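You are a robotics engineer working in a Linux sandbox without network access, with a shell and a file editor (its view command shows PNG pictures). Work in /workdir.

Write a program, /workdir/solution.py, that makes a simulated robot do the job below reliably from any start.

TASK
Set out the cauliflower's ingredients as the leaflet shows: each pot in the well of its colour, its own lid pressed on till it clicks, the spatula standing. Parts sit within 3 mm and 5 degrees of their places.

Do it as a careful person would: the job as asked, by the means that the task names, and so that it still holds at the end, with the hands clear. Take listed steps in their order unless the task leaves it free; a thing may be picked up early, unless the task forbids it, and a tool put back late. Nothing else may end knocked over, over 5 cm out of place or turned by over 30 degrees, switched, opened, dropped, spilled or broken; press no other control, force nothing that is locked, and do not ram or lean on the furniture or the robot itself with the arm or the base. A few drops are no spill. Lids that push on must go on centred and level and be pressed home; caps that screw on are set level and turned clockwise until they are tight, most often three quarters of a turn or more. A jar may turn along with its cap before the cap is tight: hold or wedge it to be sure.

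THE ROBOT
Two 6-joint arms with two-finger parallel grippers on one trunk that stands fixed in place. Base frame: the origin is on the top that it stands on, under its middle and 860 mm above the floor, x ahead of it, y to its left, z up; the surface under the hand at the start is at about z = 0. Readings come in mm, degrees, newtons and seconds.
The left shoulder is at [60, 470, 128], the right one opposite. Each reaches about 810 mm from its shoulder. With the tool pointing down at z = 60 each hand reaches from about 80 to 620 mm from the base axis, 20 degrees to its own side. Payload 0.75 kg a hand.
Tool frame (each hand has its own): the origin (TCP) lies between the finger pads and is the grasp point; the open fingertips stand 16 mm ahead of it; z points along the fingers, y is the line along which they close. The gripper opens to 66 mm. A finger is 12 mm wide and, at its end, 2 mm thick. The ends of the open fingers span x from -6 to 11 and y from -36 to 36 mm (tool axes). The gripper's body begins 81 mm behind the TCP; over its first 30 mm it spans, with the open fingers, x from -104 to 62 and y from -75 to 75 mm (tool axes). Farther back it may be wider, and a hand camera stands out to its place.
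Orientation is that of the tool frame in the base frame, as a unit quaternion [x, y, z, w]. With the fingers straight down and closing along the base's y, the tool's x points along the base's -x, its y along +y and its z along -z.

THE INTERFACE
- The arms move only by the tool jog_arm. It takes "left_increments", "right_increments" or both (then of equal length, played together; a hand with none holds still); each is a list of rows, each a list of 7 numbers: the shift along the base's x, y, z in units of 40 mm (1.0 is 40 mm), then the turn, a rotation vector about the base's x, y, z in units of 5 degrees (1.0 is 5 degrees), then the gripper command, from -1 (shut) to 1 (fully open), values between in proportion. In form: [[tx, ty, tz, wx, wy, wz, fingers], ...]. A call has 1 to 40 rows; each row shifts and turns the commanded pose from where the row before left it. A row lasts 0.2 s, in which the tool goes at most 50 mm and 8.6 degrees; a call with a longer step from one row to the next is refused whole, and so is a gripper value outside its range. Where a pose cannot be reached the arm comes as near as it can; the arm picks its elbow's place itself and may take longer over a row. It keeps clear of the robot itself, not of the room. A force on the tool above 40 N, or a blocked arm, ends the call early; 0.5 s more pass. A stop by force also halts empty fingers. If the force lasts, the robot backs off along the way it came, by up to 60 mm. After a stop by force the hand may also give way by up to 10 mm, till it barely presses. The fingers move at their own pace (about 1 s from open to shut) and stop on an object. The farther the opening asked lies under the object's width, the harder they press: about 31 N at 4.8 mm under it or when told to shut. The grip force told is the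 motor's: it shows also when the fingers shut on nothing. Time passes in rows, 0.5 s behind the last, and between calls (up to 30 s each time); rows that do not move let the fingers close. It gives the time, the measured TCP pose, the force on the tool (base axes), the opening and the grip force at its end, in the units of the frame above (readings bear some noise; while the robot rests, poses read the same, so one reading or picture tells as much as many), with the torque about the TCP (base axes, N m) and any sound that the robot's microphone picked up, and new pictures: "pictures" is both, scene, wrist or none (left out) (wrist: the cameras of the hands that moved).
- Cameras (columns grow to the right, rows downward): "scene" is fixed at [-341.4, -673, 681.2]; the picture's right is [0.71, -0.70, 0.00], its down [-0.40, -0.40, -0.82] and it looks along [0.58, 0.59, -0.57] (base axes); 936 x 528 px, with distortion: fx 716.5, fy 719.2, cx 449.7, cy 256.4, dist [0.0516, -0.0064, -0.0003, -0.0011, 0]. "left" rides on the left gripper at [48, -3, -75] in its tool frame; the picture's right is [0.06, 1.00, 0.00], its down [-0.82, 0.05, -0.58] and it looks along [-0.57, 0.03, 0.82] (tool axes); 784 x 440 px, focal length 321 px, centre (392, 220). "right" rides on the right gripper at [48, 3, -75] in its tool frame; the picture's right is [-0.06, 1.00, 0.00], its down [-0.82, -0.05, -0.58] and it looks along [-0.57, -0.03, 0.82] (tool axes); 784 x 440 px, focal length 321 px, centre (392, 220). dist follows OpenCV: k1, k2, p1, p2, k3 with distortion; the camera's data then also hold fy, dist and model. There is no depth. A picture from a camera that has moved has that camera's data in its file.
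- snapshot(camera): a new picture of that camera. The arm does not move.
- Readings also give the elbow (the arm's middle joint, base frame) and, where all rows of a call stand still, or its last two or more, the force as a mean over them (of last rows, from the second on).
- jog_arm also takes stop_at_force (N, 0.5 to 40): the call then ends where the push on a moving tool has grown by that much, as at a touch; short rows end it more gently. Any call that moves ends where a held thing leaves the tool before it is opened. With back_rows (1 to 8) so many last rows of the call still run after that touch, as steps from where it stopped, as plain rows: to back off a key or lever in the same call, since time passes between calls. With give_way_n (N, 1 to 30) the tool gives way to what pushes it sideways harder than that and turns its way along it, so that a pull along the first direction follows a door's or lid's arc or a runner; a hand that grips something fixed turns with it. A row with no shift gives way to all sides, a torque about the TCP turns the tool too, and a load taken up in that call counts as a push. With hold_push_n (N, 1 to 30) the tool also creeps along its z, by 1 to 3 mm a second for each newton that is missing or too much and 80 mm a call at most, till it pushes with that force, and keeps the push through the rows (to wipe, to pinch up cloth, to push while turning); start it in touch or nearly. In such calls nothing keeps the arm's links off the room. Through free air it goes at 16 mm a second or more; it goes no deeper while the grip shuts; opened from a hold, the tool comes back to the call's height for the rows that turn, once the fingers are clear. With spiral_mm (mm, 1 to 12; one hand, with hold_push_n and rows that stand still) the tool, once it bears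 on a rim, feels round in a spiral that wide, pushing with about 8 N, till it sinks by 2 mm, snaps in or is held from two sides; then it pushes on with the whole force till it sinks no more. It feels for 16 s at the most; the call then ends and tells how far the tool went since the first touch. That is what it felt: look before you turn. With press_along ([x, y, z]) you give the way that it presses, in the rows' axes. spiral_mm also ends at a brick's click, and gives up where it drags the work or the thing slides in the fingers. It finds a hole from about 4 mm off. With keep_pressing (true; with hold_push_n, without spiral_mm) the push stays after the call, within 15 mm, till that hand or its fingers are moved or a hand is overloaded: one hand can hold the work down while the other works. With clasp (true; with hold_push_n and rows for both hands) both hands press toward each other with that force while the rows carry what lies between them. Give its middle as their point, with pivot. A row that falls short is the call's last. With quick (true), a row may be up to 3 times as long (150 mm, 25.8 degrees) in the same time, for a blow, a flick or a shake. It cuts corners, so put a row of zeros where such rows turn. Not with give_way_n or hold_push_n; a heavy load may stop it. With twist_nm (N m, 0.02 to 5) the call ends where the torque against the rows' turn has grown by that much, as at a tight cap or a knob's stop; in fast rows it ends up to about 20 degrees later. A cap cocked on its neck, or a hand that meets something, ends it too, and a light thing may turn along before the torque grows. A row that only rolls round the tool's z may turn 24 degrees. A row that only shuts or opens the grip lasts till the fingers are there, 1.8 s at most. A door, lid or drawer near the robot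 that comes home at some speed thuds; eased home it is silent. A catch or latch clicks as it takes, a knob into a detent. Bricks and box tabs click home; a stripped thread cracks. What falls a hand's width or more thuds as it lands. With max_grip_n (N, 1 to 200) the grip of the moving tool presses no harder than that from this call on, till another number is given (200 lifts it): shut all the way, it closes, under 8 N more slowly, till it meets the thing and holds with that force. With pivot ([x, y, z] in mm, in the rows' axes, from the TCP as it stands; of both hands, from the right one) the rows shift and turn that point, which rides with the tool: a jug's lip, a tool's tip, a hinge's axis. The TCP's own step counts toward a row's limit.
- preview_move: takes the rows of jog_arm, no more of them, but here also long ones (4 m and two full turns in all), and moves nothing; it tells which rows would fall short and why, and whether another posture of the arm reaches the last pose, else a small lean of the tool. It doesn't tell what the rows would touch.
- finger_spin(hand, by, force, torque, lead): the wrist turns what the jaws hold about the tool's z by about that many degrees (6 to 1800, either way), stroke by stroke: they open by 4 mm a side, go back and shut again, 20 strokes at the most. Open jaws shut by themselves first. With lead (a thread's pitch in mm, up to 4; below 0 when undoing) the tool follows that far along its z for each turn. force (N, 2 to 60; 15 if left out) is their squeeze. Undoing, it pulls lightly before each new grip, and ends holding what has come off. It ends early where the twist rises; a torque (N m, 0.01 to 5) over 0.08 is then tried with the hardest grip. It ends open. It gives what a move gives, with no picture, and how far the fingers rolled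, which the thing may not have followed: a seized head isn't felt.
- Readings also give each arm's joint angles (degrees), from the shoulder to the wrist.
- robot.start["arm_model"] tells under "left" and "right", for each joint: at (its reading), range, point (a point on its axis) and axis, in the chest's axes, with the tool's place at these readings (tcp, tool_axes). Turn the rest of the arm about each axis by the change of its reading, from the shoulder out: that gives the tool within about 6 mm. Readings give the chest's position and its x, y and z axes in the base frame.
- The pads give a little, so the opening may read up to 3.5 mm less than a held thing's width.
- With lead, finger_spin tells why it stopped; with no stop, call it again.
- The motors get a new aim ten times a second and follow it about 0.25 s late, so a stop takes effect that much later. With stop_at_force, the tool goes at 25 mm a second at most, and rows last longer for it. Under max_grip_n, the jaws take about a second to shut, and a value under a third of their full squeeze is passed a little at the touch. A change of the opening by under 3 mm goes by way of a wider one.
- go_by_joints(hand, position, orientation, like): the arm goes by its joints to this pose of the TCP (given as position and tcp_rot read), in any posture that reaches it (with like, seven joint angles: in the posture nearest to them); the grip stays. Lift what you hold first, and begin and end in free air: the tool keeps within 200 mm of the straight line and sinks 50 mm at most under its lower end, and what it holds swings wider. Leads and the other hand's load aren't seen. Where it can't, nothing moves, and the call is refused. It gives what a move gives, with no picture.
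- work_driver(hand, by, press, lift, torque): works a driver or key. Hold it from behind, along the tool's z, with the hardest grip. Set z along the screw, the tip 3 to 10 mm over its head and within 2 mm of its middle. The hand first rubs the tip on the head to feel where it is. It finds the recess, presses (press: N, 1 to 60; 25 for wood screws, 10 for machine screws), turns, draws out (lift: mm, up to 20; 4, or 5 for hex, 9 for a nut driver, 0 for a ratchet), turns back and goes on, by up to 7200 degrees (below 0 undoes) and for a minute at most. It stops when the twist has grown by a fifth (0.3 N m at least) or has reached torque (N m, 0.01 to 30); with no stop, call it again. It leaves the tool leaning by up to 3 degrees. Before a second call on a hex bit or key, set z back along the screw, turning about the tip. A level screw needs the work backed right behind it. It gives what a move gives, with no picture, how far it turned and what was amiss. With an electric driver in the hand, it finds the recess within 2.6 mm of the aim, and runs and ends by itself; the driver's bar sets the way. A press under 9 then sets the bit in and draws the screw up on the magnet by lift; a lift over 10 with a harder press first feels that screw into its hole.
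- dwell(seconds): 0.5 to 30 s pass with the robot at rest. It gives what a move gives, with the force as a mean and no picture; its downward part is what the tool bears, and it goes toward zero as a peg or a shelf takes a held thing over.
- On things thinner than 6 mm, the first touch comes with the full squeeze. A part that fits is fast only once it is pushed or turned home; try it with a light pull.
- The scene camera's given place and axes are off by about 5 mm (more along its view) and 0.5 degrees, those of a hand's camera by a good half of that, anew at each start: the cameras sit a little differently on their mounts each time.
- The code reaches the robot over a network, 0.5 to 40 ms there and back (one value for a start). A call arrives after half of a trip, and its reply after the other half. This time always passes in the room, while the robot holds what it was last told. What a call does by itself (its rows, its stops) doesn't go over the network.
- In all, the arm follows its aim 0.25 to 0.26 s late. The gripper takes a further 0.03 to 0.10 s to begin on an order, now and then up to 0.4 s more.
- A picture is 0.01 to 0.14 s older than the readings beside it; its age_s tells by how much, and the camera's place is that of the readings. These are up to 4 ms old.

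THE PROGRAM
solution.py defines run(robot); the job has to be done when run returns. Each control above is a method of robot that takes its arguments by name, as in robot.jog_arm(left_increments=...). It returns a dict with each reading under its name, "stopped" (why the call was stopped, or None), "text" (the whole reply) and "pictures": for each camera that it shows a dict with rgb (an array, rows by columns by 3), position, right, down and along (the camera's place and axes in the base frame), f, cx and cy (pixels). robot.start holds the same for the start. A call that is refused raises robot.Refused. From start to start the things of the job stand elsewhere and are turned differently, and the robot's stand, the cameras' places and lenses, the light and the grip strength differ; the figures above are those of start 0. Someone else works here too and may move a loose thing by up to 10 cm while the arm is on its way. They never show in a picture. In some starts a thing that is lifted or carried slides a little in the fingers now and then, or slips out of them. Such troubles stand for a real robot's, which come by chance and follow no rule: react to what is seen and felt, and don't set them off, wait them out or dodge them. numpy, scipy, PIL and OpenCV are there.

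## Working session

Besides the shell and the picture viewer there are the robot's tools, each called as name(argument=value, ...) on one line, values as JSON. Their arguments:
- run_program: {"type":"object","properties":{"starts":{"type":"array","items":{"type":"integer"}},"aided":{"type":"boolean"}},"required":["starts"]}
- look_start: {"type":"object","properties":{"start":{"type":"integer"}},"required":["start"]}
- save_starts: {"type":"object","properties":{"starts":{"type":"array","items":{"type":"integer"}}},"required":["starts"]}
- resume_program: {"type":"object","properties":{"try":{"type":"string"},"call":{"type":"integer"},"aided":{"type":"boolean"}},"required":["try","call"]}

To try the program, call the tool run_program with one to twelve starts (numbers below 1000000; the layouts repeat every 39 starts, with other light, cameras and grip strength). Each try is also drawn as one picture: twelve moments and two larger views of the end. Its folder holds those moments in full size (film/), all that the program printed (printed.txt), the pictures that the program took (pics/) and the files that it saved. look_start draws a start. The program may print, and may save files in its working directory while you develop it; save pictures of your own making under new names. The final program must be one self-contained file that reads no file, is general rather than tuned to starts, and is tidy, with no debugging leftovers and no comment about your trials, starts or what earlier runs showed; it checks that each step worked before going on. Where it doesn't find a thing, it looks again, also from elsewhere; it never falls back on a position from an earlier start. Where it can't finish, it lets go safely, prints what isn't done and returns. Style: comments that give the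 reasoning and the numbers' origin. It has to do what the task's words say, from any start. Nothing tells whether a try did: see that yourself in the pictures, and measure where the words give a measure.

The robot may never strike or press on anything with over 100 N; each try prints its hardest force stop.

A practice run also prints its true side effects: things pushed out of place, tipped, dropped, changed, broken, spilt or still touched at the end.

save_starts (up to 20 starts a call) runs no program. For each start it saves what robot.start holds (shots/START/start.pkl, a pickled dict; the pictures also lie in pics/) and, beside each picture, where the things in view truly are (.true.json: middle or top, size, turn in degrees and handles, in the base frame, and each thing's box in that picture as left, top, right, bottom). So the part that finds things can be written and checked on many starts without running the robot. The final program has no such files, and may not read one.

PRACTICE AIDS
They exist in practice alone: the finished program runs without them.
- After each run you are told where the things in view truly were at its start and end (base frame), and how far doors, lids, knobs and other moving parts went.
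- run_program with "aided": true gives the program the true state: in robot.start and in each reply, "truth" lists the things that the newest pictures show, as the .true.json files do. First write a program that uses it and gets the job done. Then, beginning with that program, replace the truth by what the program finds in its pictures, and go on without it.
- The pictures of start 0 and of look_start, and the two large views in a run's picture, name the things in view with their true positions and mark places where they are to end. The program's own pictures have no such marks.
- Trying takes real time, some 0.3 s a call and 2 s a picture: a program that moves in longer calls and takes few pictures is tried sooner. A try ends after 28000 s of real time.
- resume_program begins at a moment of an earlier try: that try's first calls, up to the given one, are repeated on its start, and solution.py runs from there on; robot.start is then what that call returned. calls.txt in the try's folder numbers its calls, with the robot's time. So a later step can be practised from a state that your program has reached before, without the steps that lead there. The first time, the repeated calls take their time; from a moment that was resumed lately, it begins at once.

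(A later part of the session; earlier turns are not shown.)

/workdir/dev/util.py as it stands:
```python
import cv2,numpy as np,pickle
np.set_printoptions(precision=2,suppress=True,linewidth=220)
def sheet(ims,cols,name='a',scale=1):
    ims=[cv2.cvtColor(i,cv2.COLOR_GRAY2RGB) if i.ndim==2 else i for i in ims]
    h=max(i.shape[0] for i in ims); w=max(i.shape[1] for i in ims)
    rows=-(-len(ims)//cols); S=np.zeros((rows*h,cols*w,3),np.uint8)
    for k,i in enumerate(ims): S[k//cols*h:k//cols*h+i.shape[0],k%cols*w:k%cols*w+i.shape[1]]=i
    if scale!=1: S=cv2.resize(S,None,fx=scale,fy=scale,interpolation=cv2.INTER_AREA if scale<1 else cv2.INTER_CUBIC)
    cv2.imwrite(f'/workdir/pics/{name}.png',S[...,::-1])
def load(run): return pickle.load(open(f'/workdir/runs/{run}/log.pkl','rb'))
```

```bash
cd /workdir; cat src/50_plan.py
```

```text
# ---------------------------------------------------------------------------------- planning

# What stands about the board, measured in the station frame and kept out of with a margin.
# Boxes: middle, half sizes. Upright cylinders: x, y, radius, top.
FIXED_BOXES = np.array([[0, 0, 0, *BOARD],
                        [115, 635, 0, 150, 140, 76],        # hob
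                        [115, 490, 184, 55, 40, 20],        # the pan's handle
                        [-45, -530, 0, 75, 22, 16]], float)     # teaspoon
FIXED_POSTS = np.array([[115, 635, 130, 208], [105, -535, 86, 82], HOLDER])     # pan, bowl, holder
LEAFLET = (192.0, 220.0, 270.0, 27 * DEG)   # foot, half width, top, lean
FOREARM_RADIUS = 42.0


def box_points(x, y, z, step):
    """Points on the edges and faces of a box given by its three ranges."""
    axes = [np.linspace(low, high, int(np.ceil((high - low) / step)) + 1) for low, high in (x, y, z)]
    grid = np.stack(np.meshgrid(*axes), -1).reshape(-1, 3)
    return grid[np.any((grid == grid.min(0)) | (grid == grid.max(0)), 1)]


def with_margin(points, margin):
    return np.c_[points, np.zeros(len(points)) + margin]


# The hand in the tool frame as points with the room each wants: rail, camera, bracket, wrist.
HAND_BODY = with_margin(np.vstack([
    box_points((-32, 32), (-75, 75), (-111, -75), 22), box_points((38, 56), (-16, 16), (-90, -68), 18),
    box_points((40, 63), (-16, 16), (-111, -82), 30), box_points((-104, -40), (-24, 24), (-160, -104), 30),
    box_points((-34, 34), (-34, 34), (-230, -135), 48)]), 5)
FINGER_POINTS = np.vstack([
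    with_margin((1 - s) * FINGER_HULLS[0][:4] + s * FINGER_HULLS[0][[4, 5, 6, 7]], 1.5 + 3 * s)
    for s in np.linspace(0, 1, 8)] + [with_margin(FINGER_HULLS[1], 4)])


def hand_points(opening):
    finger = FINGER_POINTS + [0, opening / 2, 0, 0]
    return np.vstack([finger, finger * [1, -1, 1, 1], HAND_BODY])


def outside(*gaps):
    """Distance from a body, given the distances beyond each pair of its faces."""
    gaps = np.array(gaps)
    return np.linalg.norm(np.maximum(gaps, 0), axis=0) + np.minimum(gaps.max(0), 0)


class Room:
    """Everything that an arm has to keep clear of, as things stand now."""

    def __init__(self, calibration, block, parts):
        self.block = block
        stand = [[*calibration.base.p[:2], 52, 90], [*calibration.base.p[:2], 34, 1000]]    # camera pole
        for arm in calibration.arms:    # each arm's foot plate and waist
            stand += [[*arm.shoulder[:2], 108, 24], [*arm.shoulder[:2], 68, 160]]
        self.posts = np.vstack([FIXED_POSTS, stand])
        known = [(p, p.pose or p.last_seen) for p in parts if p.pose or p.last_seen]
        self.middles = np.array([p.middle(pose) for p, pose in known]).reshape(-1, 3)
        self.axes = np.array([pose.axis for _, pose in known]).reshape(-1, 3)
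        self.sizes = np.array([(p.radius + 1, p.height / 2) for p, _ in known]).reshape(-1, 2)

    def distance(self, points):
        x, y, z = points.T[:, :, None]
        b, c = FIXED_BOXES.T, self.posts.T
        foot, half, top, lean = LEAFLET
        offset = points[:, None] - self.middles
        along = np.sum(offset * self.axes, 2)
        across = np.sqrt(np.maximum(np.sum(offset ** 2, 2) - along ** 2, 0))
        return np.hstack([
            z, outside(abs(x - b[0]) - b[3], abs(y - b[1]) - b[4], abs(z - b[2]) - b[5]),
            outside(*(abs(self.block.pose.inverse() @ points) - BLOCK).T)[:, None],
            outside(np.hypot(x - c[0], y - c[1]) - c[2], z - c[3]),
            outside((foot - x) * np.cos(lean) + z * np.sin(lean), abs(y) - half, z - top),
            outside(across - self.sizes[:, 0], abs(along) - self.sizes[:, 1])]).min(1)

    def clearance(self, arm, pose, points):
        """The least spare room of the forearm and of tool-frame points with their margins."""
        body = np.vstack([pose @ points[:, :3], arm.forearm(pose)])
        margins = np.r_[points[:, 3], [FOREARM_RADIUS] * (len(body) - len(points))]
        return float(np.min(self.distance(body) - margins))

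    def route(self, arm, end, points, stride):
        """A path from the arm's pose to the end: up, round the shoulder and down."""
        start = arm.pose
        lows = [(pose @ points[:, :3])[:, 2].min() for pose in (start, end)]
        need = min(6, *(self.clearance(arm, pose, points) - 1 for pose in (start, end)))
        ease = min(0, arm.ease(start), arm.ease(end)) - 2 * DEG
        best = (-np.inf, None)
        # The first height passes over any pot or lid, even one that has been moved or dropped;
        # the last is for places at the end of the arm's reach.
        for height in (100, 125, 155, 200, 250, 64):
            for pull in (0, 40, 90):
                a, b = (pose + EZ * max(0, height - low)
                        + pull * unit((arm.shoulder - pose.p) * [1, 1, 0])
                        for pose, low in zip((start, end), lows))
                over = arm.arc(a, b, stride)
                path = arm.line(start, a, stride * 0.7) + over + arm.line(b, end, stride * 0.7)
                if min(arm.ease(pose) for pose in path) < ease:
                    continue
                spare = min(self.clearance(arm, pose, points) - (6 if pose in over else need)
                            for pose in path)
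                if spare >= 0:
                    return path
                best = max(best, (spare, path), key=lambda t: t[0])
        if best[0] < -6:
            raise Trouble("no clear way for the arm")
        return best[1]


class Grip:
    """A way to hold a part: the fingers close across it, the tool pitched against its axis.

    A positive pitch leans the tool to its camera's side, as an arm that reaches out does.
    """

    def __init__(self, arm, part, pitch):
        self.arm, self.part, self.pitch = arm, part, pitch
        steep, R = abs(pitch) < 30 * DEG, about_y(np.pi + pitch)
        self.width = 2 * part.radius
        # The pads' middle in the tool frame, and how far below the part's top it meets the axis.
        if part.kind == "pot":          # the fingertips stay above the block at the end
            pad, depth = ((3, 0, 8), 10) if steep else ((3, 0, 9), 14)
        elif part.kind == "lid":        # they stay short of the disc's lower face
            pad, depth = ((3.5, 0, 11), 4.5) if abs(pitch) < 100 * DEG else ((3.5, 0, 12.5), 7.5)
        elif steep:                     # the spatula, by the faces of its blade
            pad, depth, self.width = (3, 0, 6), 12, BLADE[1]
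        else:                           # or, when it lies flat, by the handle
            pad, depth, self.width, R = (3.5, 0, 13.5), 70, 2 * HANDLE_RADIUS, R @ about_z(np.pi / 2)
        self.held = Pose(pad + depth * R[:, 2], R)      # the part in the tool frame
        self.opening = min(FULL_OPENING, self.width + (22 if part.kind == "spatula" else 16))

    def hand(self, pose):
        """The tool's pose that has the part at a pose."""
        return pose @ self.held.inverse()

    def strain(self, hand):
        """How awkward a tool pose is for the arm; inf if it or the lift from it is out of reach."""
        ease = min(self.arm.ease(hand), self.arm.ease(hand + 25 * EZ))
        if ease < 0 or hand.axis[2] > -0.45:
            return np.inf
        heading = np.arctan2(-hand.R[0, 1], hand.R[1, 1])
        return (0.25 * wrap(heading - self.arm.bearing(hand.p)) ** 2 + 8 * hand.R[2, 1] ** 2
                + 1.5 * (1 + hand.axis[2]) + 0.8 * ramp(ease, 14 * DEG, 0) ** 2)

    def best_turn(self, room, pose, count=16):
        """Of the poses that are as good as this one, the handiest with room to spare: cost, pose."""
        points, best = hand_points(self.opening), (np.inf, None)
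        poses = [Pose(pose.p, R) for R in self.part.turns(pose, count)]
        for strain, pose in sorted(((self.strain(self.hand(p)), p) for p in poses), key=lambda t: t[0]):
            if strain >= best[0]:
                break
            hand = self.hand(pose)
            spare = room.clearance(self.arm, hand, points)
            away = room.clearance(self.arm, hand + 20 * retreat(hand), points) if spare >= 0 else -1
            if away >= 0:
                cost = strain + 0.6 * ramp(spare, 3, 0) + 0.5 * ramp(away, 14, 0)
                best = min(best, (cost, pose), key=lambda t: t[0])
        return best


def retreat(hand):
    """The direction in which open fingers leave a part: backward and up."""
    return unit(0.5 * EZ - hand.axis)


class Planner:
    """Chooses the next carry of a part: to its place, or to a spot from which it can get there."""

    # Pitches at which a part is fitted into its place, stood on a spot, and laid on its side.
    FITTING = np.array([0, 8, 16, 24, -8]) * DEG
    STANDING = np.array([0, 8, 16, 24, -8, -16, -24, 34, -34, 44, -44, 52, -52]) * DEG
    TURNING = np.array([90, -90, 75, -75, 105, -105, 120, -120, 135, -135, 62, -62]) * DEG

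    def __init__(self, arms, room, part):
        self.arms, self.room, self.part = arms, room, part
        self.fits = {}

    def picks(self, pose, pitches):
        """All grips that can take the part from this pose, best first: cost, grip, turned pose."""
        grips = [Grip(arm, self.part, pitch) for arm in self.arms for pitch in pitches
                 if length(pose.p - arm.shoulder) < 760]
        found = [(*grip.best_turn(self.room, pose), grip) for grip in grips]
        return sorted(((cost, grip, start) for cost, start, grip in found if start), key=lambda t: t[0])

    def direct(self, pose):
        """The best single carry from this pose to the part's place, or None."""
        plans = []
        for cost, grip, start in self.picks(pose, self.FITTING):
            key = (grip.arm, grip.pitch)
            if key not in self.fits:
                self.fits[key] = grip.best_turn(self.room, self.part.home, 24)
            more, end = self.fits[key]
            if end:
                plans.append((cost + more + 1.5 * abs(grip.pitch), (grip, start, end, True)))
        return min(plans, key=lambda t: t[0])[1] if plans else None

    def spots(self, radius, towards):
        """Free flat spots, roomy ones near a point first."""
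        block = self.room.block
        grid = np.array([(x, y, 0) for x in range(-220, 111, 15) for y in range(-330, 331, 15)], float)
        grid[:, 2] = block.ground(grid)
        free = np.min([np.linalg.norm((grid - block.well(c))[:, :2], axis=1) - r - 2
                       for c, (_, _, r) in WELLS.items()], 0)
        for points, half in ((grid, BOARD), (block.pose.inverse() @ grid, BLOCK)):
            free = np.minimum(free, abs(outside(*(abs(points) - half).T[:2])))
        around = np.min([self.room.distance(grid + (radius + reach) * way + 15 * EZ) - 15
                         for way in spokes(EZ, 8) for reach in (0, 16)], 0)
        cost = np.linalg.norm(grid - towards, axis=1) / 200 + ramp(free - radius, 14, 3) - around / 8
        good = np.flatnonzero((free > radius + 3) & (around > -9))
        chosen = []
        for spot in grid[good[np.argsort(cost[good])]]:
            if all(length(spot - other) > 25 for other in chosen):
                chosen.append(spot)
        return chosen

    def standing(self, towards):
        """Poses in which the part can be left upright for a while."""
        part = self.part
        if part.kind == "spatula":      # it stands only in a hole, but there turned any way
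            return [Pose(part.home.p, about_z(k * np.pi / 8)) for k in (4, 3, 5, 2, 6, 1, 7, 0)]
        return [part.resting(s, EZ) for s in self.spots(part.radius - 3 * (part.kind == "lid"), towards)]

    def relay(self, picks, poses, leads_on):
        """The first of the poses at which a pick can put the part down to good purpose."""
        for pose in poses if picks else ():
            plans = [(cost + more, (grip, start, end, self.part.kind == "spatula"))
                     for cost, grip, start in picks[:8]
                     for more, end in [grip.best_turn(self.room, pose)] if end]
            if plans and leads_on(pose):
                return min(plans, key=lambda t: t[0])[1]
        return None

    def plan(self):
        """Gives the grip, the part's poses at both ends, and whether it ends in its well."""
        part = self.part
        plan = self.direct(part.pose) or self.relay(
            self.picks(part.pose, self.STANDING), self.standing((part.pose.p + part.home.p) / 2), self.direct)
        if not plan and part.kind != "spatula":
            # Too far from upright for one swing of the hand: lay it where the hand has room.
            plan = self.relay(
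                self.picks(part.pose, self.TURNING),
                (part.resting(s, way) for s in self.spots(28, part.pose.p)[:30] for way in spokes(EZ, 8)),
                lambda pose: any(cost < 1.6 for cost, _, _ in self.picks(pose, self.STANDING[-4:])))
        if not plan:
            raise Trouble(f"no way to take the {part.name} from where it is")
        return plan
```

```bash
cd /workdir; cat src/60_job.py src/90_run.py dev/dbg.py
```

```text
# --------------------------------------------------------------------------------------- job


def hand_pose(position, heading, pitch=0.0):
    """A tool pose that faces along a heading; a positive pitch points the fingers ahead."""
    return Pose(position, about_z(heading) @ about_y(-pitch) @ DOWN)


class Station:
    """The robot's knowledge of the table, and the moves and looks that keep it up to date."""

    def __init__(self, robot):
        self.calibration, self.block = Calibration(), Block()
        self.arms = [Arm(robot, side, self.calibration) for side in ("left", "right")]
        self.pots = {colour: Round(self.block, "pot", colour) for colour in COLOURS}
        self.lids = {colour: Round(self.block, "lid", colour) for colour in COLOURS}
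        self.parts = [*self.pots.values(), *self.lids.values(), Spatula(self.block)]    # in the leaflet's order
        self.parts[-1].last_seen = upright([*HOLDER[:2], BOARD[2] + SPATULA_LENGTH])    # to keep clear of
        self.grip = None        # the hold on the part that is being carried
        self.working = None     # the arm that is out over the table

    # ---- getting about

    def room(self, without=None):
        without = without or (self.grip and self.grip.part)
        return Room(self.calibration, self.block, [p for p in self.parts if p is not without])

    def parking(self, arm):
        """High up and straight ahead of the arm's own shoulder, out of the other's way."""
        shoulder = arm.linkage.shoulder
        return self.calibration.base @ hand_pose([shoulder[0] + 220, 0.9 * shoulder[1], 330], 0)

    def park(self):
        if self.working:
            self.travel(self.working, self.parking(self.working), picture=False)
        self.working = None

    def travel(self, arm, end, picture=True):
        if self.working is not arm:
            self.park()
        self.working, arm.local = arm, np.zeros(6)
        points = hand_points(arm.width if self.grip else max(arm.width, arm.opening))
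        if self.grip:
            points = np.vstack([points, with_margin(self.grip.held @ self.grip.part.shape, 1)])
        path = self.room().route(arm, end, points, 22 if self.grip else 34)
        arm.follow(path, rest=2 * picture, picture=picture)

    def look(self, arm):
        """The hand camera's view, its pose made exact on whatever rings it shows."""
        view, carried = arm.view(), self.grip and self.grip.part
        hidden = [p.pose @ p.shape for p in self.parts if p.pose and p is not carried]
        if carried:
            hidden.append(arm.pose_at(arm.q) @ self.grip.held @ carried.shape)
        for again in (False, True):
            pose, information, count, due = fit_rings(view, self.block, 1.5 * MODEL_SCATTER, hidden, (6, 3, 2))
            agrees = count > 0.6 * due and length(pose.p - view.pose.p) < 2.5
            if agrees or again or due < 2.5 or not self.follow_block(view, hidden):
                break
        view.pose = pose
        if agrees and count > 2.5:
            self.calibration.add(arm, view.mount, view.pose, information)
        arm.local = arm.pose_at(arm.q).step_to(view.pose @ view.mount.inverse())
        keep_view(self, arm, view, (count, due))  #dbg
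        return view

    def follow_block(self, view, hidden):
        """Finds the block anew after it has been shifted on the board; whether that worked."""
        starts = [self.block.pose]
        seen = find_block(view)
        if seen:
            starts.append(level(view.pose @ seen.inverse()))
        for start in starts:
            trial = Block(start)
            pose, _, count, due = fit_rings(view, trial, [10, 10, 0.5, 0.002, 0.002, 0.05], hidden, (20, 12, 6, 3, 2))
            if count > max(2, 0.7 * due):
                shift = level(view.pose @ pose.inverse() @ start) @ self.block.pose.inverse()
                note("BLOCK MOVED", shift.p, rotvec(shift.R) / DEG)  #dbg
                self.block.pose = shift @ self.block.pose
                for part in self.parts:
                    if part.placed:
                        part.pose = shift @ part.pose
                return True
        return False

    # ---- calibration

    def sight_block(self, arm):
        """Takes a picture with an arm that is not calibrated yet, and learns from the rings."""
        calibration, view = self.calibration, arm.view()
        seen = find_block(view)
        if seen is None and not any(s[0] is arm for s in calibration.sightings):
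            return None
        if not calibration.sightings:
            turn = level(seen @ view.pose.inverse()).R
            calibration.base = Pose((seen.p - turn @ view.pose.p) * [1, 1, 0], turn)
        view.pose = seen or view.pose
        view.pose, information, count, due = fit_rings(view, self.block, [6] * 3 + [2 * DEG] * 3,
                                                       reaches=(14, 8, 4, 2, 2))
        keep_view(self, arm, view, (count, due))  #dbg
        if count < 3:
            return None
        calibration.add(arm, view.mount, view.pose, information, rounds=3)
        return view

    def find_station(self, arm):
        """Looks for the block from high up, where nothing can be in the way."""
        side = np.sign(arm.linkage.shoulder[1])
        for x, y, heading, pitch in ((230, 130, 0, -8), (190, 200, -25, 0), (300, 100, 0, -8),
                                     (200, 100, -45, 0), (260, 280, 0, -10), (170, 140, 0, -12)):
            end = self.calibration.base @ hand_pose([x, side * y, 290], side * heading * DEG, pitch * DEG)
            arm.follow(arm.arc(arm.pose, end, 34), rest=2, picture=True)
            view = self.sight_block(arm)
            if view:
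                return view
        raise Trouble("the block is not to be seen")

    def within_reach(self, arm, table):
        """Tool poses from rows of x, y, z, heading and pitch, mirrored and drawn in for the arm."""
        side = np.sign(arm.linkage.shoulder[1])
        for x, y, z, heading, pitch in table:
            pose = hand_pose([x, side * y, z], side * heading * DEG, pitch * DEG)
            inward = 15 * unit((arm.shoulder - pose.p) * [1, 1, 0]) - 3 * EZ
            for k in range(15):
                if arm.ease(pose + k * inward) > 2 * DEG:
                    yield pose + k * inward
                    break

    def calibrate(self, arm):
        """Finds the arm's errors, its camera's colour cast, and its fingers in the picture."""
        self.working = arm
        views = [self.find_station(arm)]
        for pose in self.within_reach(arm, (        # postures that differ in every joint
                (-60, 20, 215, -25, 14), (-25, 120, 190, -80, 10), (-10, 60, 170, 15, 0),
                (-110, 40, 140, -20, 28), (-70, 130, 130, -50, 0), (0, 90, 230, -10, -8),
                (-90, 90, 200, -40, 12), (-40, 150, 220, -60, 8))):
            if len(views) < 6:
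                self.travel(arm, pose)
                views += filter(None, [self.sight_block(arm)])
        casts = [c for c in (colour_cast(v, self.block) for v in views) if c is not None]
        if len(casts) < 3:
            raise Trouble("too few sights of the block to calibrate on")
        arm.balance[:] = np.exp(np.median(casts, 0))
        # In the mean of the pictures the fingers stay sharp and the background evens out.
        picture = dict(rgb=np.mean([v.rgb for v in views], 0), f=views[0].focal,
                       cx=views[0].centre[0], cy=views[0].centre[1])
        mount = views[-1].mount
        place = fit_fingers(View(picture, mount, arm.balance), arm.width)
        if place is None:
            raise Trouble("the fingers are not to be made out")
        arm.camera_shift = place - mount.p
        self.calibration.sightings = [(a, q, m + arm.camera_shift * (a is arm), *rest)
                                      for a, q, m, *rest in self.calibration.sightings]
        self.calibration.solve(3)
        note("calibrated", arm.side, len(views), arm.camera_shift, arm.balance, arm.figures[:8] / DEG)  #dbg

    # ---- finding things

    def overviews(self, arm):
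        """High poses from which the arm's camera covers its side of the table."""
        return list(self.within_reach(arm, (
            (-110, 260, 290, 0, -14), (60, 310, 300, 0, -8), (50, 150, 270, 0, 0),
            (-130, 110, 270, -20, -12), (-20, 230, 290, -90, -5), (-20, 330, 290, 30, -5),
            (90, 230, 300, -60, 0), (-150, 330, 290, 0, -22))))

    def register(self, views, colours):
        """Notes where the views show loose parts of these colours. Gives those that they show."""
        seen = []
        for colour in colours:
            for part, (merit, pose) in detect(self.parts, colour, views).items():
                note("found", part.name, merit, part.middle(pose), pose.axis)  #dbg
                if merit > 0.55 or part.pose is None:
                    part.pose = pose
                    part.sightings = [v for v in views if part.in_sight(v) > 0.7][-3:]
                    seen.append(part)
        return seen

    def survey(self):
        """Calibrates each arm and has it look over its side."""
        for arm in self.arms:
            arm.anchor()
            high = arm.pose + EZ * max(0, 300 - arm.pose.p[2])
            arm.follow(arm.line(arm.pose, high, 34) + arm.arc(high, self.parking(arm), 34), rest=0)
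        views = []
        for arm in self.arms:
            self.calibrate(arm)
            for pose in self.overviews(arm)[:4]:
                self.travel(arm, pose)
                views.append(self.look(arm))
            self.park()
        self.register(views, WELLS)

    def search(self, part):
        """Looks for a part where it was last seen, and then over the whole table."""
        last = part.last_seen.p if part.last_seen else EY * (300 if part.kind == "pot" else -300)
        stands = [(arm, pose) for arm in sorted(self.arms, key=lambda a: length(a.shoulder - last))
                  for pose in sorted(self.overviews(arm), key=lambda p: length(p.p - last))]
        if part.last_seen:
            stands.insert(0, self.viewpoint(last * [1, 1, 0] + 30 * EZ, 0, 270))
        views = []
        for arm, pose in stands:
            arm.opening = FULL_OPENING
            self.travel(arm, pose)
            views = views[-2:] + [self.look(arm)]
            if part in self.register(views, [part.colour]):
                return
        raise Trouble(f"the {part.name} is not to be found")

    def viewpoint(self, point, swing, distance=175):
        """An arm and a clear pose from which its camera sees a point between the fingers."""
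        room, points = self.room(), hand_points(FULL_OPENING)
        choices = [(abs(turn - swing) + 1.5 * abs(pitch) + abs(away - distance) / 100
                    + length(point - arm.shoulder) / 200 + 0.2 * (arm is not self.working),
                    arm, turn, pitch, away)
                   for arm in self.arms for turn in np.arange(-120, 121, 30) * DEG
                   for pitch in np.array([0, 15, 30, -12, -25]) * DEG for away in (175, 215, 270)]
        for _, arm, turn, pitch, away in sorted(choices, key=lambda c: c[0]):
            hand = hand_pose(point, arm.bearing(point) + turn, pitch)
            # The point lies on the camera's ray that passes just beyond the fingertips.
            hand = hand + hand.R @ (away * unit(np.array([0.42, 0, -0.9])) - arm.mounts[-1].p)
            if arm.ease(hand) > 2 * DEG and room.clearance(arm, hand, points) > 8:
                return arm, hand
        raise Trouble("no arm can get a look at that place")

    def look_at(self, point, swing=0.0, distance=175):
        arm, hand = self.viewpoint(point, swing, distance)
        arm.opening = FULL_OPENING
        self.travel(arm, hand)
        return self.look(arm)

    def locate(self, part):
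        """Brings the part's pose up to date from near, wherever it has got to."""
        for swing in np.array([0, 60, -60, 30, -30, 0]) * DEG:
            if part.pose is None:
                self.search(part)
            view = self.look_at(part.pose @ (-part.patch[1] * EZ), swing)
            refit = part.fit([view], part.pose, 4, 0.1, 4)
            stayed = part.merit([view], refit) > 0.6 and length(refit.p - part.pose.p) < 8
            views = part.sightings[-3:] + [view] if stayed else [view]
            merit, pose = detect(self.parts, part.colour, views).get(part, (0, None))
            if merit < 0.5 and stayed:
                merit, pose = part.merit(views, refit), refit
            note("locate", part.name, merit, len(views), pose and (part.middle(pose), pose.axis))  #dbg
            if merit < 0.45:
                part.lose()
                continue
            part.pose, part.sightings = pose, views
            self.keep_track(view, part)
            # A part that does not stand flat is seen from two sides before it is believed.
            if merit > 0.6 and (pose.axis[2] > 0.999 or (swing and len(views) > 1)):
                return
        if part.pose is None:
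            raise Trouble(f"the {part.name} cannot be made out")

    def keep_track(self, view, near):
        """Notices loose parts about another one that are not, or no longer, where they were."""
        gone = {p.colour for p in self.parts if not p.placed and (
            p.pose is None or p.in_sight(view) > 0.9 and length(p.pose.p - near.pose.p) < 160
            and p.merit([view], p.fit([view], p.pose, 3, 0.05, 3)) < 0.35)}
        self.register([view], gone - {near.colour})


class Job(Station):
    """The handling of the parts."""

    def settle(self, arm, goal, tolerance, tip=np.zeros(3)):
        """Brings a point of the tool to its goal in free air, within a tolerance sideways.

        It comes down at a slant, so that every big joint ends sliding the same way each time.
        """
        slant = about_z(arm.bearing(goal.p)) @ np.array([2, 4.5, 8])
        for _ in range(3):
            arm.follow(arm.line(arm.pose, goal + slant, 10) + [goal + slant * share for share in (1, 0.5, 0)])
            miss = arm.pose @ tip - goal @ tip
            note("  settle", about_z(-arm.bearing(goal.p)) @ miss)  #dbg
            if length(miss * [1, 1, 0.4]) < tolerance:
                break

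    def pick(self, grip, pose):
        """Takes hold of the part, which is known to within a few millimetres to have this pose."""
        arm, part, hand = grip.arm, grip.part, grip.hand(pose)
        room, points, back = self.room(part), hand_points(FULL_OPENING), retreat(hand)
        height = next((h for h in (45, 35, 28) if arm.ease(hand + h * back) > 0
                       and room.clearance(arm, hand + h * back, points) > 3), 22)
        arm.opening, arm.sounds = grip.opening, []
        self.travel(arm, hand + height * back)
        view = self.look(arm)
        flat = pose.axis[2] > 0.9999 and part.kind != "spatula"
        pose = part.fit(part.sightings[-2:] + [view], pose, np.array([3, 3, 0.4 if flat else 3]),
                        1e-3 if flat else 0.06, 3)
        if flat:
            pose = part.fit([view], pose, np.array([2, 2, 0.1]), 1e-3, 1)
        note("hover", part.name, part.merit([view], pose), pose.p - part.pose.p, pose.axis)  #dbg
        if part.merit([view], pose) < 0.4:
            part.lose()
            self.register([view], [part.colour])
            raise Trouble(f"the {part.name} is no longer where it was")
        part.pose, hand = pose, grip.hand(pose)
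        aimed = hand.p
        self.settle(arm, hand + 19 * back, 1.8)
        for again in (False, True):
            arm.follow(arm.line(arm.pose, hand, 7), free=False)
            miss = arm.pose.p - hand.p
            note("at grasp", about_z(-arm.bearing(hand.p)) @ miss, arm.pose.step_to(hand)[3:] / DEG)  #dbg
            if length(miss) > 5:
                raise Trouble(f"the fingers did not get down round the {part.name}")
            if length(miss) < 2 or again:
                break
            hand = hand + -0.7 * miss
            arm.follow(arm.line(arm.pose, hand + 12 * back, 7), rest=0)
        arm.set_fingers(0.0)
        note("gripped", arm.width, arm.reply[arm.side + "_gripper_force"], arm.pose.step_to(hand)[:3])  #dbg
        part.handled, part.sightings = True, []
        if not -5 < arm.width - grip.width < 2:
            raise Trouble(f"the fingers did not close on the {part.name}")
        grip.held = arm.pose.inverse() @ pose
        grip.held.p[1] -= (arm.pose.inverse() @ aimed)[1]     # the fingers centre it
        self.grip = grip

    def measure_hold(self):
        """Looks how the part sits in the fingers now, since it may have slid."""
        grip, part = self.grip, self.grip.part
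        view = self.look(grip.arm)
        hand = view.pose @ view.mount.inverse()
        tries = [part.fit([view], hand @ grip.held, shift, turn, reach, held=True)
                 for shift, turn, reach in ((2, 0.08, 2.5), (5, 0.25, 7))]
        merit, pose = max(((part.merit([view], pose, held=True), pose) for pose in tries), key=lambda t: t[0])
        held = hand.inverse() @ pose
        note("hold", merit, held.p, "moved", held.p - grip.held.p, angle(held.axis, grip.held.axis) / DEG, grip.arm.width)  #dbg
        if merit > 0.35:
            grip.held = held

    def lower(self, goal, above, push):
        """Lowers the held part to a height above its goal and pushes; gives the height reached."""
        arm, hand = self.grip.arm, self.grip.hand(goal + above * EZ)
        path = arm.line(arm.pose, hand, 4) if arm.pose.p[2] - hand.p[2] > 3 else []
        arm.follow(path + [hand], free=False, push=np.r_[np.zeros(len(path)), push])
        now = arm.pose @ self.grip.held
        note("  lower %g %gN" % (above, push), now @ (-self.grip.part.height * EZ) - goal @ (-self.grip.part.height * EZ), now.axis[:2] / DEG, np.array(arm.reply[arm.side + "_force"]))  #dbg
        return now.p[2] - goal.p[2]

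    def fit_in(self, end):
        """Lowers the held part into its well, or a lid into its pot, and presses it home."""
        grip, arm, part = self.grip, self.grip.arm, self.grip.part
        foot, is_lid = -part.height * EZ, part.kind == "lid"
        self.travel(arm, grip.hand(end + (part.entry + 16) * EZ))
        # If the aim that was measured fails twice, the places round it are tried.
        for offset in [np.zeros(3)] * 2 + list(1.5 * spokes(EZ, 4)):
            self.measure_hold()
            goal = Pose(part.home.p + offset, end.R)
            if is_lid:      # the pot has some play in its well
                pot = self.pots[part.colour]
                goal = goal + np.clip(pot.pose.p - pot.home.p, -WELL_PLAY, WELL_PLAY) * [1, 1, 0]
            self.settle(arm, grip.hand(goal + (part.entry + 4) * EZ), 0.9, grip.held @ foot)
            # A light probe first: on the rim the part stays at its entry depth.
            if self.lower(goal, max(part.entry - 7, 0), 2) < part.entry - 2.5:
                for push in (6, 10, 15) if is_lid else (3, 8, 13):
                    height = self.lower(goal, 0, push)
                    if arm.heard("snap", "click") if is_lid else height < 0.8:
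                        return self.release(goal, 6)
            arm.relax()
            arm.follow(arm.line(arm.pose, arm.pose + (goal.p[2] + part.entry + 14 - (arm.pose @ grip.held).p[2]) * EZ, 6),
                       rest=2, picture=True)
            arm.sounds = []
        raise Trouble(f"the {part.name} does not go in")

    def put_down(self, end):
        """Sets the held part down on a free spot."""
        grip, arm = self.grip, self.grip.arm
        self.travel(arm, grip.hand(end + 20 * EZ))
        self.measure_hold()
        self.settle(arm, grip.hand(end + 5 * EZ), 2.0)
        self.lower(end, 0, 2)
        self.release(end, 8)

    def release(self, pose, room):
        """Takes the load off, opens each finger by some millimetres and backs away."""
        arm, part = self.grip.arm, self.grip.part
        arm.relax()
        part.pose, opening, self.grip = pose, min(self.grip.width + 2 * room, FULL_OPENING), None
        arm.set_fingers(opening)
        arm.follow(arm.line(arm.pose, arm.pose + 32 * retreat(arm.pose), 10), rest=2, picture=True)

    def check(self, part, view):
        """Whether the view shows the part in its place, well within the task's 3 mm and 5 degrees."""
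        pose = part.fit([view], part.pose, 1.5, 0.04, 2.5, held=part.kind != "spatula")
        merit, (distance, turn) = part.merit([view], pose, held=part.kind != "spatula"), part.miss(pose)
        note("check", part.name, merit, distance, turn / DEG, pose.p - part.home.p, pose.axis[:2] / DEG)  #dbg
        part.pose = pose
        return merit > 0.4 and distance < 2.3 and turn < 3.5 * DEG

    def carry(self, part):
        """One carry: to the part's place if the hand can do that, else a stage on the way."""
        self.locate(part)
        grip, start, end, into_well = Planner(self.arms, self.room(part), part).plan()
        note("plan", part.name, grip.arm.side, grip.pitch / DEG, grip.hand(start).p, grip.hand(start).axis, grip.hand(end).p, grip.hand(end).axis, into_well)  #dbg
        self.pick(grip, start)
        if into_well:
            self.fit_in(end)
            part.placed = self.check(part, self.look(grip.arm)) and not grip.arm.heard("pop")
        else:
            self.put_down(end)

    def recover(self):
        """After a mishap: sets down what is still held, and gets the open hand clear."""
        arm, grip = self.working, self.grip
        if arm is None:
            return
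        arm.relax()
        if grip and arm.width > grip.width / 2:
            arm.follow(arm.line(arm.pose, arm.pose + 25 * EZ, 8), free=False)
            arm.anchor()
            planner = Planner([arm], self.room(), grip.part)
            for pose in planner.standing(arm.pose.p):
                end = grip.best_turn(planner.room, pose)[1]
                if end:
                    return self.put_down(end)
        if grip:
            grip.part.pose = grip.part.resting((arm.pose @ grip.held).p, EZ)
            grip.part.lose()
        self.grip = None
        arm.set_fingers(max(arm.opening, min(arm.width + 12, FULL_OPENING)))
        if arm.pose.p[2] < 150:
            arm.follow(arm.line(arm.pose, arm.pose + 40 * retreat(arm.pose), 10), free=False)
        arm.anchor()

    def place(self, part):
        for _ in range(8):
            try:
                self.carry(part)
            except Trouble as trouble:
                note("TROUBLE", trouble)  #dbg
                self.recover()
            if part.placed:
                return

    def inspect(self):
        """Looks once more at all that has been placed; what is not right counts as loose again."""
        for part in self.parts:
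            if part.placed and not (part.kind == "pot" and self.lids[part.colour].placed):
                part.placed = any(self.check(part, self.look_at(part.pose @ (-part.patch[1] * EZ), swing))
                                  for swing in (0, 60 * DEG))

    def assemble(self):
        for part in self.parts:
            if not part.placed and (part.kind != "lid" or self.pots[part.colour].placed):
                self.place(part)


def run(robot):
    job = Job(robot)
    try:
        job.survey()
        job.assemble()
        job.park()
    except Trouble as trouble:
        print("Stopped:", trouble)
    print("Not done:", [p.name for p in job.parts if not p.placed])


import pickle, time, traceback
np.set_printoptions(precision=2, suppress=True, linewidth=400)
_LOG = open("notes.txt", "w"); _VIEWS = open("views.pkl", "wb"); _MOVES = open("moves.pkl", "wb"); _STATE = dict(calls=0, t=0, truth={})
def _fmt(a):
    if isinstance(a, (float, np.floating)): return "%.2f" % a
    if isinstance(a, tuple): return " ".join(map(_fmt, a))
    return " ".join(str(a).split())
def note(*a):
    print("[%d %.0fs]" % (_STATE["calls"], _STATE["t"]), *map(_fmt, a), file=_LOG, flush=True)
def keep_move(arm, q, before, free, rest, rows, run):
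    pickle.dump(dict(call=_STATE["calls"], t=_STATE["t"], side=arm.side, goal=q, before=before, q=arm.q, free=free, rest=rest, rows=rows, run=run, drag=arm.drag, trim=arm.trim.copy(), cmd=arm.linkage.inverse(arm.aim)[0], levers=arm.levers(q), held=arm.opening == 0), _MOVES); _MOVES.flush()
def keep_view(job, arm, view, count):
    _STATE["job"] = job
    pickle.dump(dict(call=_STATE["calls"], side=arm.side, pose=(view.pose.p, view.pose.R), mount=(view.mount.p, view.mount.R), width=arm.width, balance=arm.balance.copy(), count=count,
        png=cv2.imencode(".png", arm.picture["rgb"])[1], f=(arm.picture["f"], arm.picture["cx"], arm.picture["cy"]), truth=arm.reply.get("truth"), base=(job.calibration.base.p, job.calibration.base.R),
        held=job.grip and (job.grip.part.name, job.grip.held.p, job.grip.held.R), block=(job.block.pose.p, job.block.pose.R), local=arm.local, handled=[p.name for p in job.parts if p.handled],
        parts={p.name: (p.pose.p, p.pose.R, p.placed) for p in job.parts if p.pose is not None}), _VIEWS); _VIEWS.flush()
class _Spy:
    def __init__(s, robot): s._r = robot; s.start = robot.start; s.Refused = robot.Refused
    def __getattr__(s, n):
        def f(*a, **k):
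            r = getattr(s._r, n)(*a, **k); _STATE["calls"] += 1; _STATE["t"] = r.get("time", _STATE["t"])
            odd = [l for l in r["text"].split("\n") if not l.startswith(("time", "left_", "right_", "chest", "left joints", "right joints", "pictures", "truth", "stops so far", "taken"))]
            if odd: note("  >>", [l[:90] for l in odd])
            return r
        return f
_run = run
def run(robot):
    t = time.time(); c = time.process_time()
    try: _run(_Spy(robot))
    except Exception: note(traceback.format_exc()[-900:]); print(traceback.format_exc()[-400:])
    note("end", "real %.0f cpu %.0f" % (time.time() - t, time.process_time() - c))
```

View /workdir/start0/pics/000_scene.png

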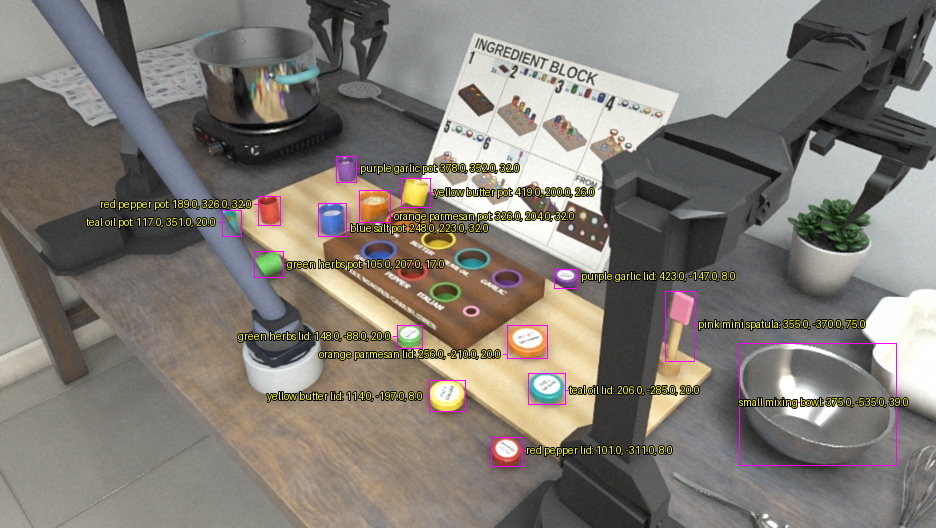

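```bash
cd /workdir; ls runs; cat dev/vw.py dev/e5.py dev/ed.py dev/stats.py; grep -n -i "heard\|check\|TROUBLE" runs/013_start9/notes.txt | cut -c1-170 | head -70
```

```text
002_start1
004_start0
005_start0
005_start1
005_start5
006_start0
006_start27
007_start10
007_start2
007_start6
007_start9
008_start2
008_start6
009_start2
010_start2
010_start5
010_start9
011_start9
012_start9
013_start12
013_start13
013_start2
013_start5
013_start9
import sys,pickle,glob,cv2,numpy as np
sys.path.insert(0,'/workdir/dev')
from util import *
exec(''.join(open(f).read() for f in sorted(glob.glob('/workdir/src/*.py'))).replace('#dbg',''))
def note(*a): pass
def keep_view(*a): pass
def keep_move(*a): pass
def views(run,name='views'):
    out=[]; f=open(f'/workdir/runs/{run}/{name}.pkl','rb')
    while True:
        try: out.append(pickle.load(f))
        except (EOFError,pickle.UnpicklingError): return out
def mk(d):
    rgb=cv2.imdecode(d['png'],1); f=d.get('f',(321.1,392,220))
    v=View(dict(rgb=rgb,f=f[0],cx=f[1],cy=f[2]),Pose(*d['pose']),d['balance']); v.mount=Pose(*d['mount']); v.raw=rgb
    v.hand=v.pose@v.mount.inverse(); v.block=Block(Pose(*d['block'])) if 'block' in d else Block(); v.call=d['call']
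    for side in (-1,1):
        for hull in FINGER_HULLS: v.cover(v.clear,v.hand@((hull+[0,d['width']/2,0])*[1,side,1]),4)
    return v
def part(name,block=None):
    c,k=name.split(); block=block or Block(); return Spatula(block) if k=='spatula' else Round(block,k,c)
def dots(v,pts,im,col,s=1):
    for q in v.project(pts):
        if abs(q).max()<5000: cv2.circle(im,tuple(np.round((q+.5)*s-.5).astype(int).tolist()),1,col,-1)
def draw(v,p,pose,im,col=(255,255,255),s=1):
    if p.kind=='spatula': return dots(v,pose@p.shape,im,col,s)
    for r,z in ((p.radius,0),(p.radius,-p.side)): dots(v,pose@(spokes(EZ,40)*r+z*EZ),im,col,s)
def rings(v,im,s=1):
    for c in WELLS: dots(v,v.block.ring(c,count=32),im,(0,0,0),s)
def show(run,calls,cols=2,scale=1,crop=None,overlay=True):
    ims=[]
    for d in views(run):
        if d['call'] in calls:
            v=mk(d); im=v.raw.copy()
            if overlay:
                rings(v,im)
                for n,(p,R,pl) in d['parts'].items():
                    if not(d['held'] and d['held'][0]==n): draw(v,part(n),Pose(p,R),im,(255,0,255))
                if d['held']: draw(v,part(d['held'][0]),v.hand@Pose(*d['held'][1:]),im)
            if crop: im=im[crop[1]:crop[3],crop[0]:crop[2]].copy()
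            cv2.putText(im,str(d['call']),(4,16),0,.55,(255,255,0),2); ims.append(im)
    sheet(ims,cols,'a',scale)
if __name__=='__main__':
    a=sys.argv; show(a[1],[int(x) for x in a[2].split(',')],int(a[3]) if len(a)>3 else 2,float(a[4]) if len(a)>4 else 1,overlay='raw' not in a)

def run(robot):
    from scipy.spatial.transform import Rotation
    np.set_printoptions(formatter={'float':lambda x:'%5.2f'%x}, linewidth=200)
    cal=Calibration(); arms=[Arm(robot,s,cal) for s in ('left','right')]; f=open('out.txt','w')
    def absolute(arm,pose):
        r=robot.go_by_joints(hand=arm.side,position=pose.p.tolist(),orientation=Rotation.from_matrix(pose.R).as_quat().tolist(),like=list(arm.reply[arm.side+'_joint angles']))
        arm.read(r); arm.aim=pose; return r
    for arm in arms:
        sh=arm.linkage.shoulder
        high = arm.pose + EZ * max(0, 300 - arm.pose.p[2])
        arm.follow(arm.line(arm.pose, high, 34)+arm.arc(high,hand_pose([280,.9*sh[1],330],0),34))
    arm,pose=arms[1],hand_pose([330,-20,190],.9,.3)
    arm.follow(arm.arc(arm.pose,pose,34),rest=3)
    t=arm.reply['time']; r=absolute(arm,arm.reading+10*EZ); print(r['time']-t,r['text'][:200].replace('\n','|'),file=f)
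    c=arm.linkage.inverse(arm.aim)[0]
    print('q',arm.q/DEG,'lag',(c-arm.q)/DEG,file=f)
    def go(j,d,roll):
        nonlocal c
        c=c+np.eye(6)[j]*d*DEG+np.eye(6)[5]*(roll or 0)*DEG; p=arm.linkage.forward(c)[0]
        absolute(arm,p) if roll is None else arm.send([p,p])
        return (c-arm.q)/DEG
    for roll in (0,2,5,None):
        for j in (0,1,2):
            for s in (1,-1):
                go(j,1.5*s,roll and roll*s)
                L=np.array([go(j,.3*s,roll and roll*s) for k in range(6)])
                print('roll',roll,'j',j,s,'lag',L.mean(0),'sd',L.std(0),'own',L[:,j],'pitch',L[:,4],file=f,flush=True)
def sub(f,a,b):
    f='/workdir/src/'+f; s=open(f).read(); assert a in s,(f,a); open(f,'w').write(s.replace(a,b))
def between(f,a,b,new):
    f='/workdir/src/'+f; s=open(f).read(); i=s.index(a); j=s.index(b,i) if b else len(s); open(f,'w').write(s[:i]+new+s[j:])
import sys,re,glob,numpy as np
np.set_printoptions(precision=2,suppress=True,linewidth=200)
S={k:[] for k in ('settle','grasp','probe','check')}; rounds=[]
for f in [x for p in sys.argv[1:] for x in sorted(glob.glob(f'/workdir/runs/{p}*/notes.txt'))]:
    part=None
    for l in open(f):
        V=[np.array(v.split(),float) for v in re.findall(r'\[([-\d. e]+)\]',l.split(']',1)[1])] if ']' in l and 'Traceback' not in l else []
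        if ' plan ' in l: part=l.split()[4]
        if 'settle' in l: S['settle'].append(V[0])
        if 'at grasp' in l: S['grasp'].append(V[0])
        if re.search(r'lower (9|0) 2N',l) and into: S['probe'].append(np.r_[V[0],part=='lid'])
        if ' plan ' in l: into=l.strip().endswith('True')
for k in ('settle','grasp'):
    a=np.array(S[k]); print(k,len(a),'median',np.median(a,0),'sd',1.48*np.median(abs(a-np.median(a,0)),0),'p95',np.percentile(abs(a),95,axis=0))
a=np.array(S['probe'])
for lid,e in ((0,16),(1,6)):
    b=a[a[:,3]==lid]; ok=b[:,2]<e-2.5; print('lid' if lid else 'pot',len(b),'in',ok.sum(),'z',np.percentile(b[ok,2],[5,50,95]),'missed',b[~ok,:3].round(1).tolist()[:12])
40:[55 153s] check purple pot 0.51 0.81 0.34 [-0.35 -0.83 -0.21] [-0.23 -0.26]
53:[70 186s] check teal pot 0.77 0.60 0.72 [-0.4 0.44 -0.46] [-0.21 0.69]
66:[84 217s] check yellow pot 0.52 0.53 0.27 [-0.54 0.13 -0.18] [-0.12 0.24]
81:[101 253s] check orange pot 0.63 1.10 0.44 [-1.01 0.48 -0.46] [-0.21 0.38]
93:[114 280s] check green pot 0.59 1.08 0.73 [-0.32 0.78 0.19] [ 0.61 -0.4 ]
111:[135 331s] check red pot 0.70 0.99 0.86 [-0.72 0.66 -0.62] [-0.08 0.86]
134:[162 384s] check blue pot 0.65 0.66 1.04 [-0.1 0.72 -0.54] [0.09 1.03]
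146:[175 414s] >> ['heard: snap']
149:[179 419s] check purple lid 0.78 1.27 1.85 [-0.47 -0.81 0.41] [0.97 1.58]
160:[189 442s] >> ['heard: snap']
163:[193 447s] check teal lid 0.79 0.83 1.68 [-0.08 -0.29 0.63] [0.48 1.61]
175:[204 474s] >> ['heard: snap']
177:[207 478s] check yellow lid 0.78 0.74 1.05 [-0.36 0.58 0.43] [0.41 0.96]
191:[223 529s] TROUBLE the orange lid is no longer where it was
205:[239 572s] TROUBLE the orange lid is no longer where it was
214:[251 603s] TROUBLE the orange lid cannot be made out
225:[264 637s] TROUBLE the orange lid cannot be made out
239:[278 673s] TROUBLE the orange lid is no longer where it was
248:[298 736s] TROUBLE the orange lid cannot be made out
259:[311 771s] TROUBLE the orange lid cannot be made out
270:[326 812s] >> ['heard: snap']
272:[329 816s] check green lid 0.80 0.75 1.32 [-0.59 0.05 0.39] [0.24 1.3 ]
283:[339 840s] >> ['heard: snap']
285:[340 840s] >> ['heard: pop']
287:[342 843s] >> ['heard: snap']
288:[343 844s] check red lid 0.71 0.61 1.69 [-0.33 -0.19 0.13] [0.99 1.37]
331:[391 914s] TROUBLE the red lid does not go in
333:[396 923s] >> ['heard: pop', 'stopped in row 5 (right hand): the force on the tool passed its limit at 47 N (the reading']
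```

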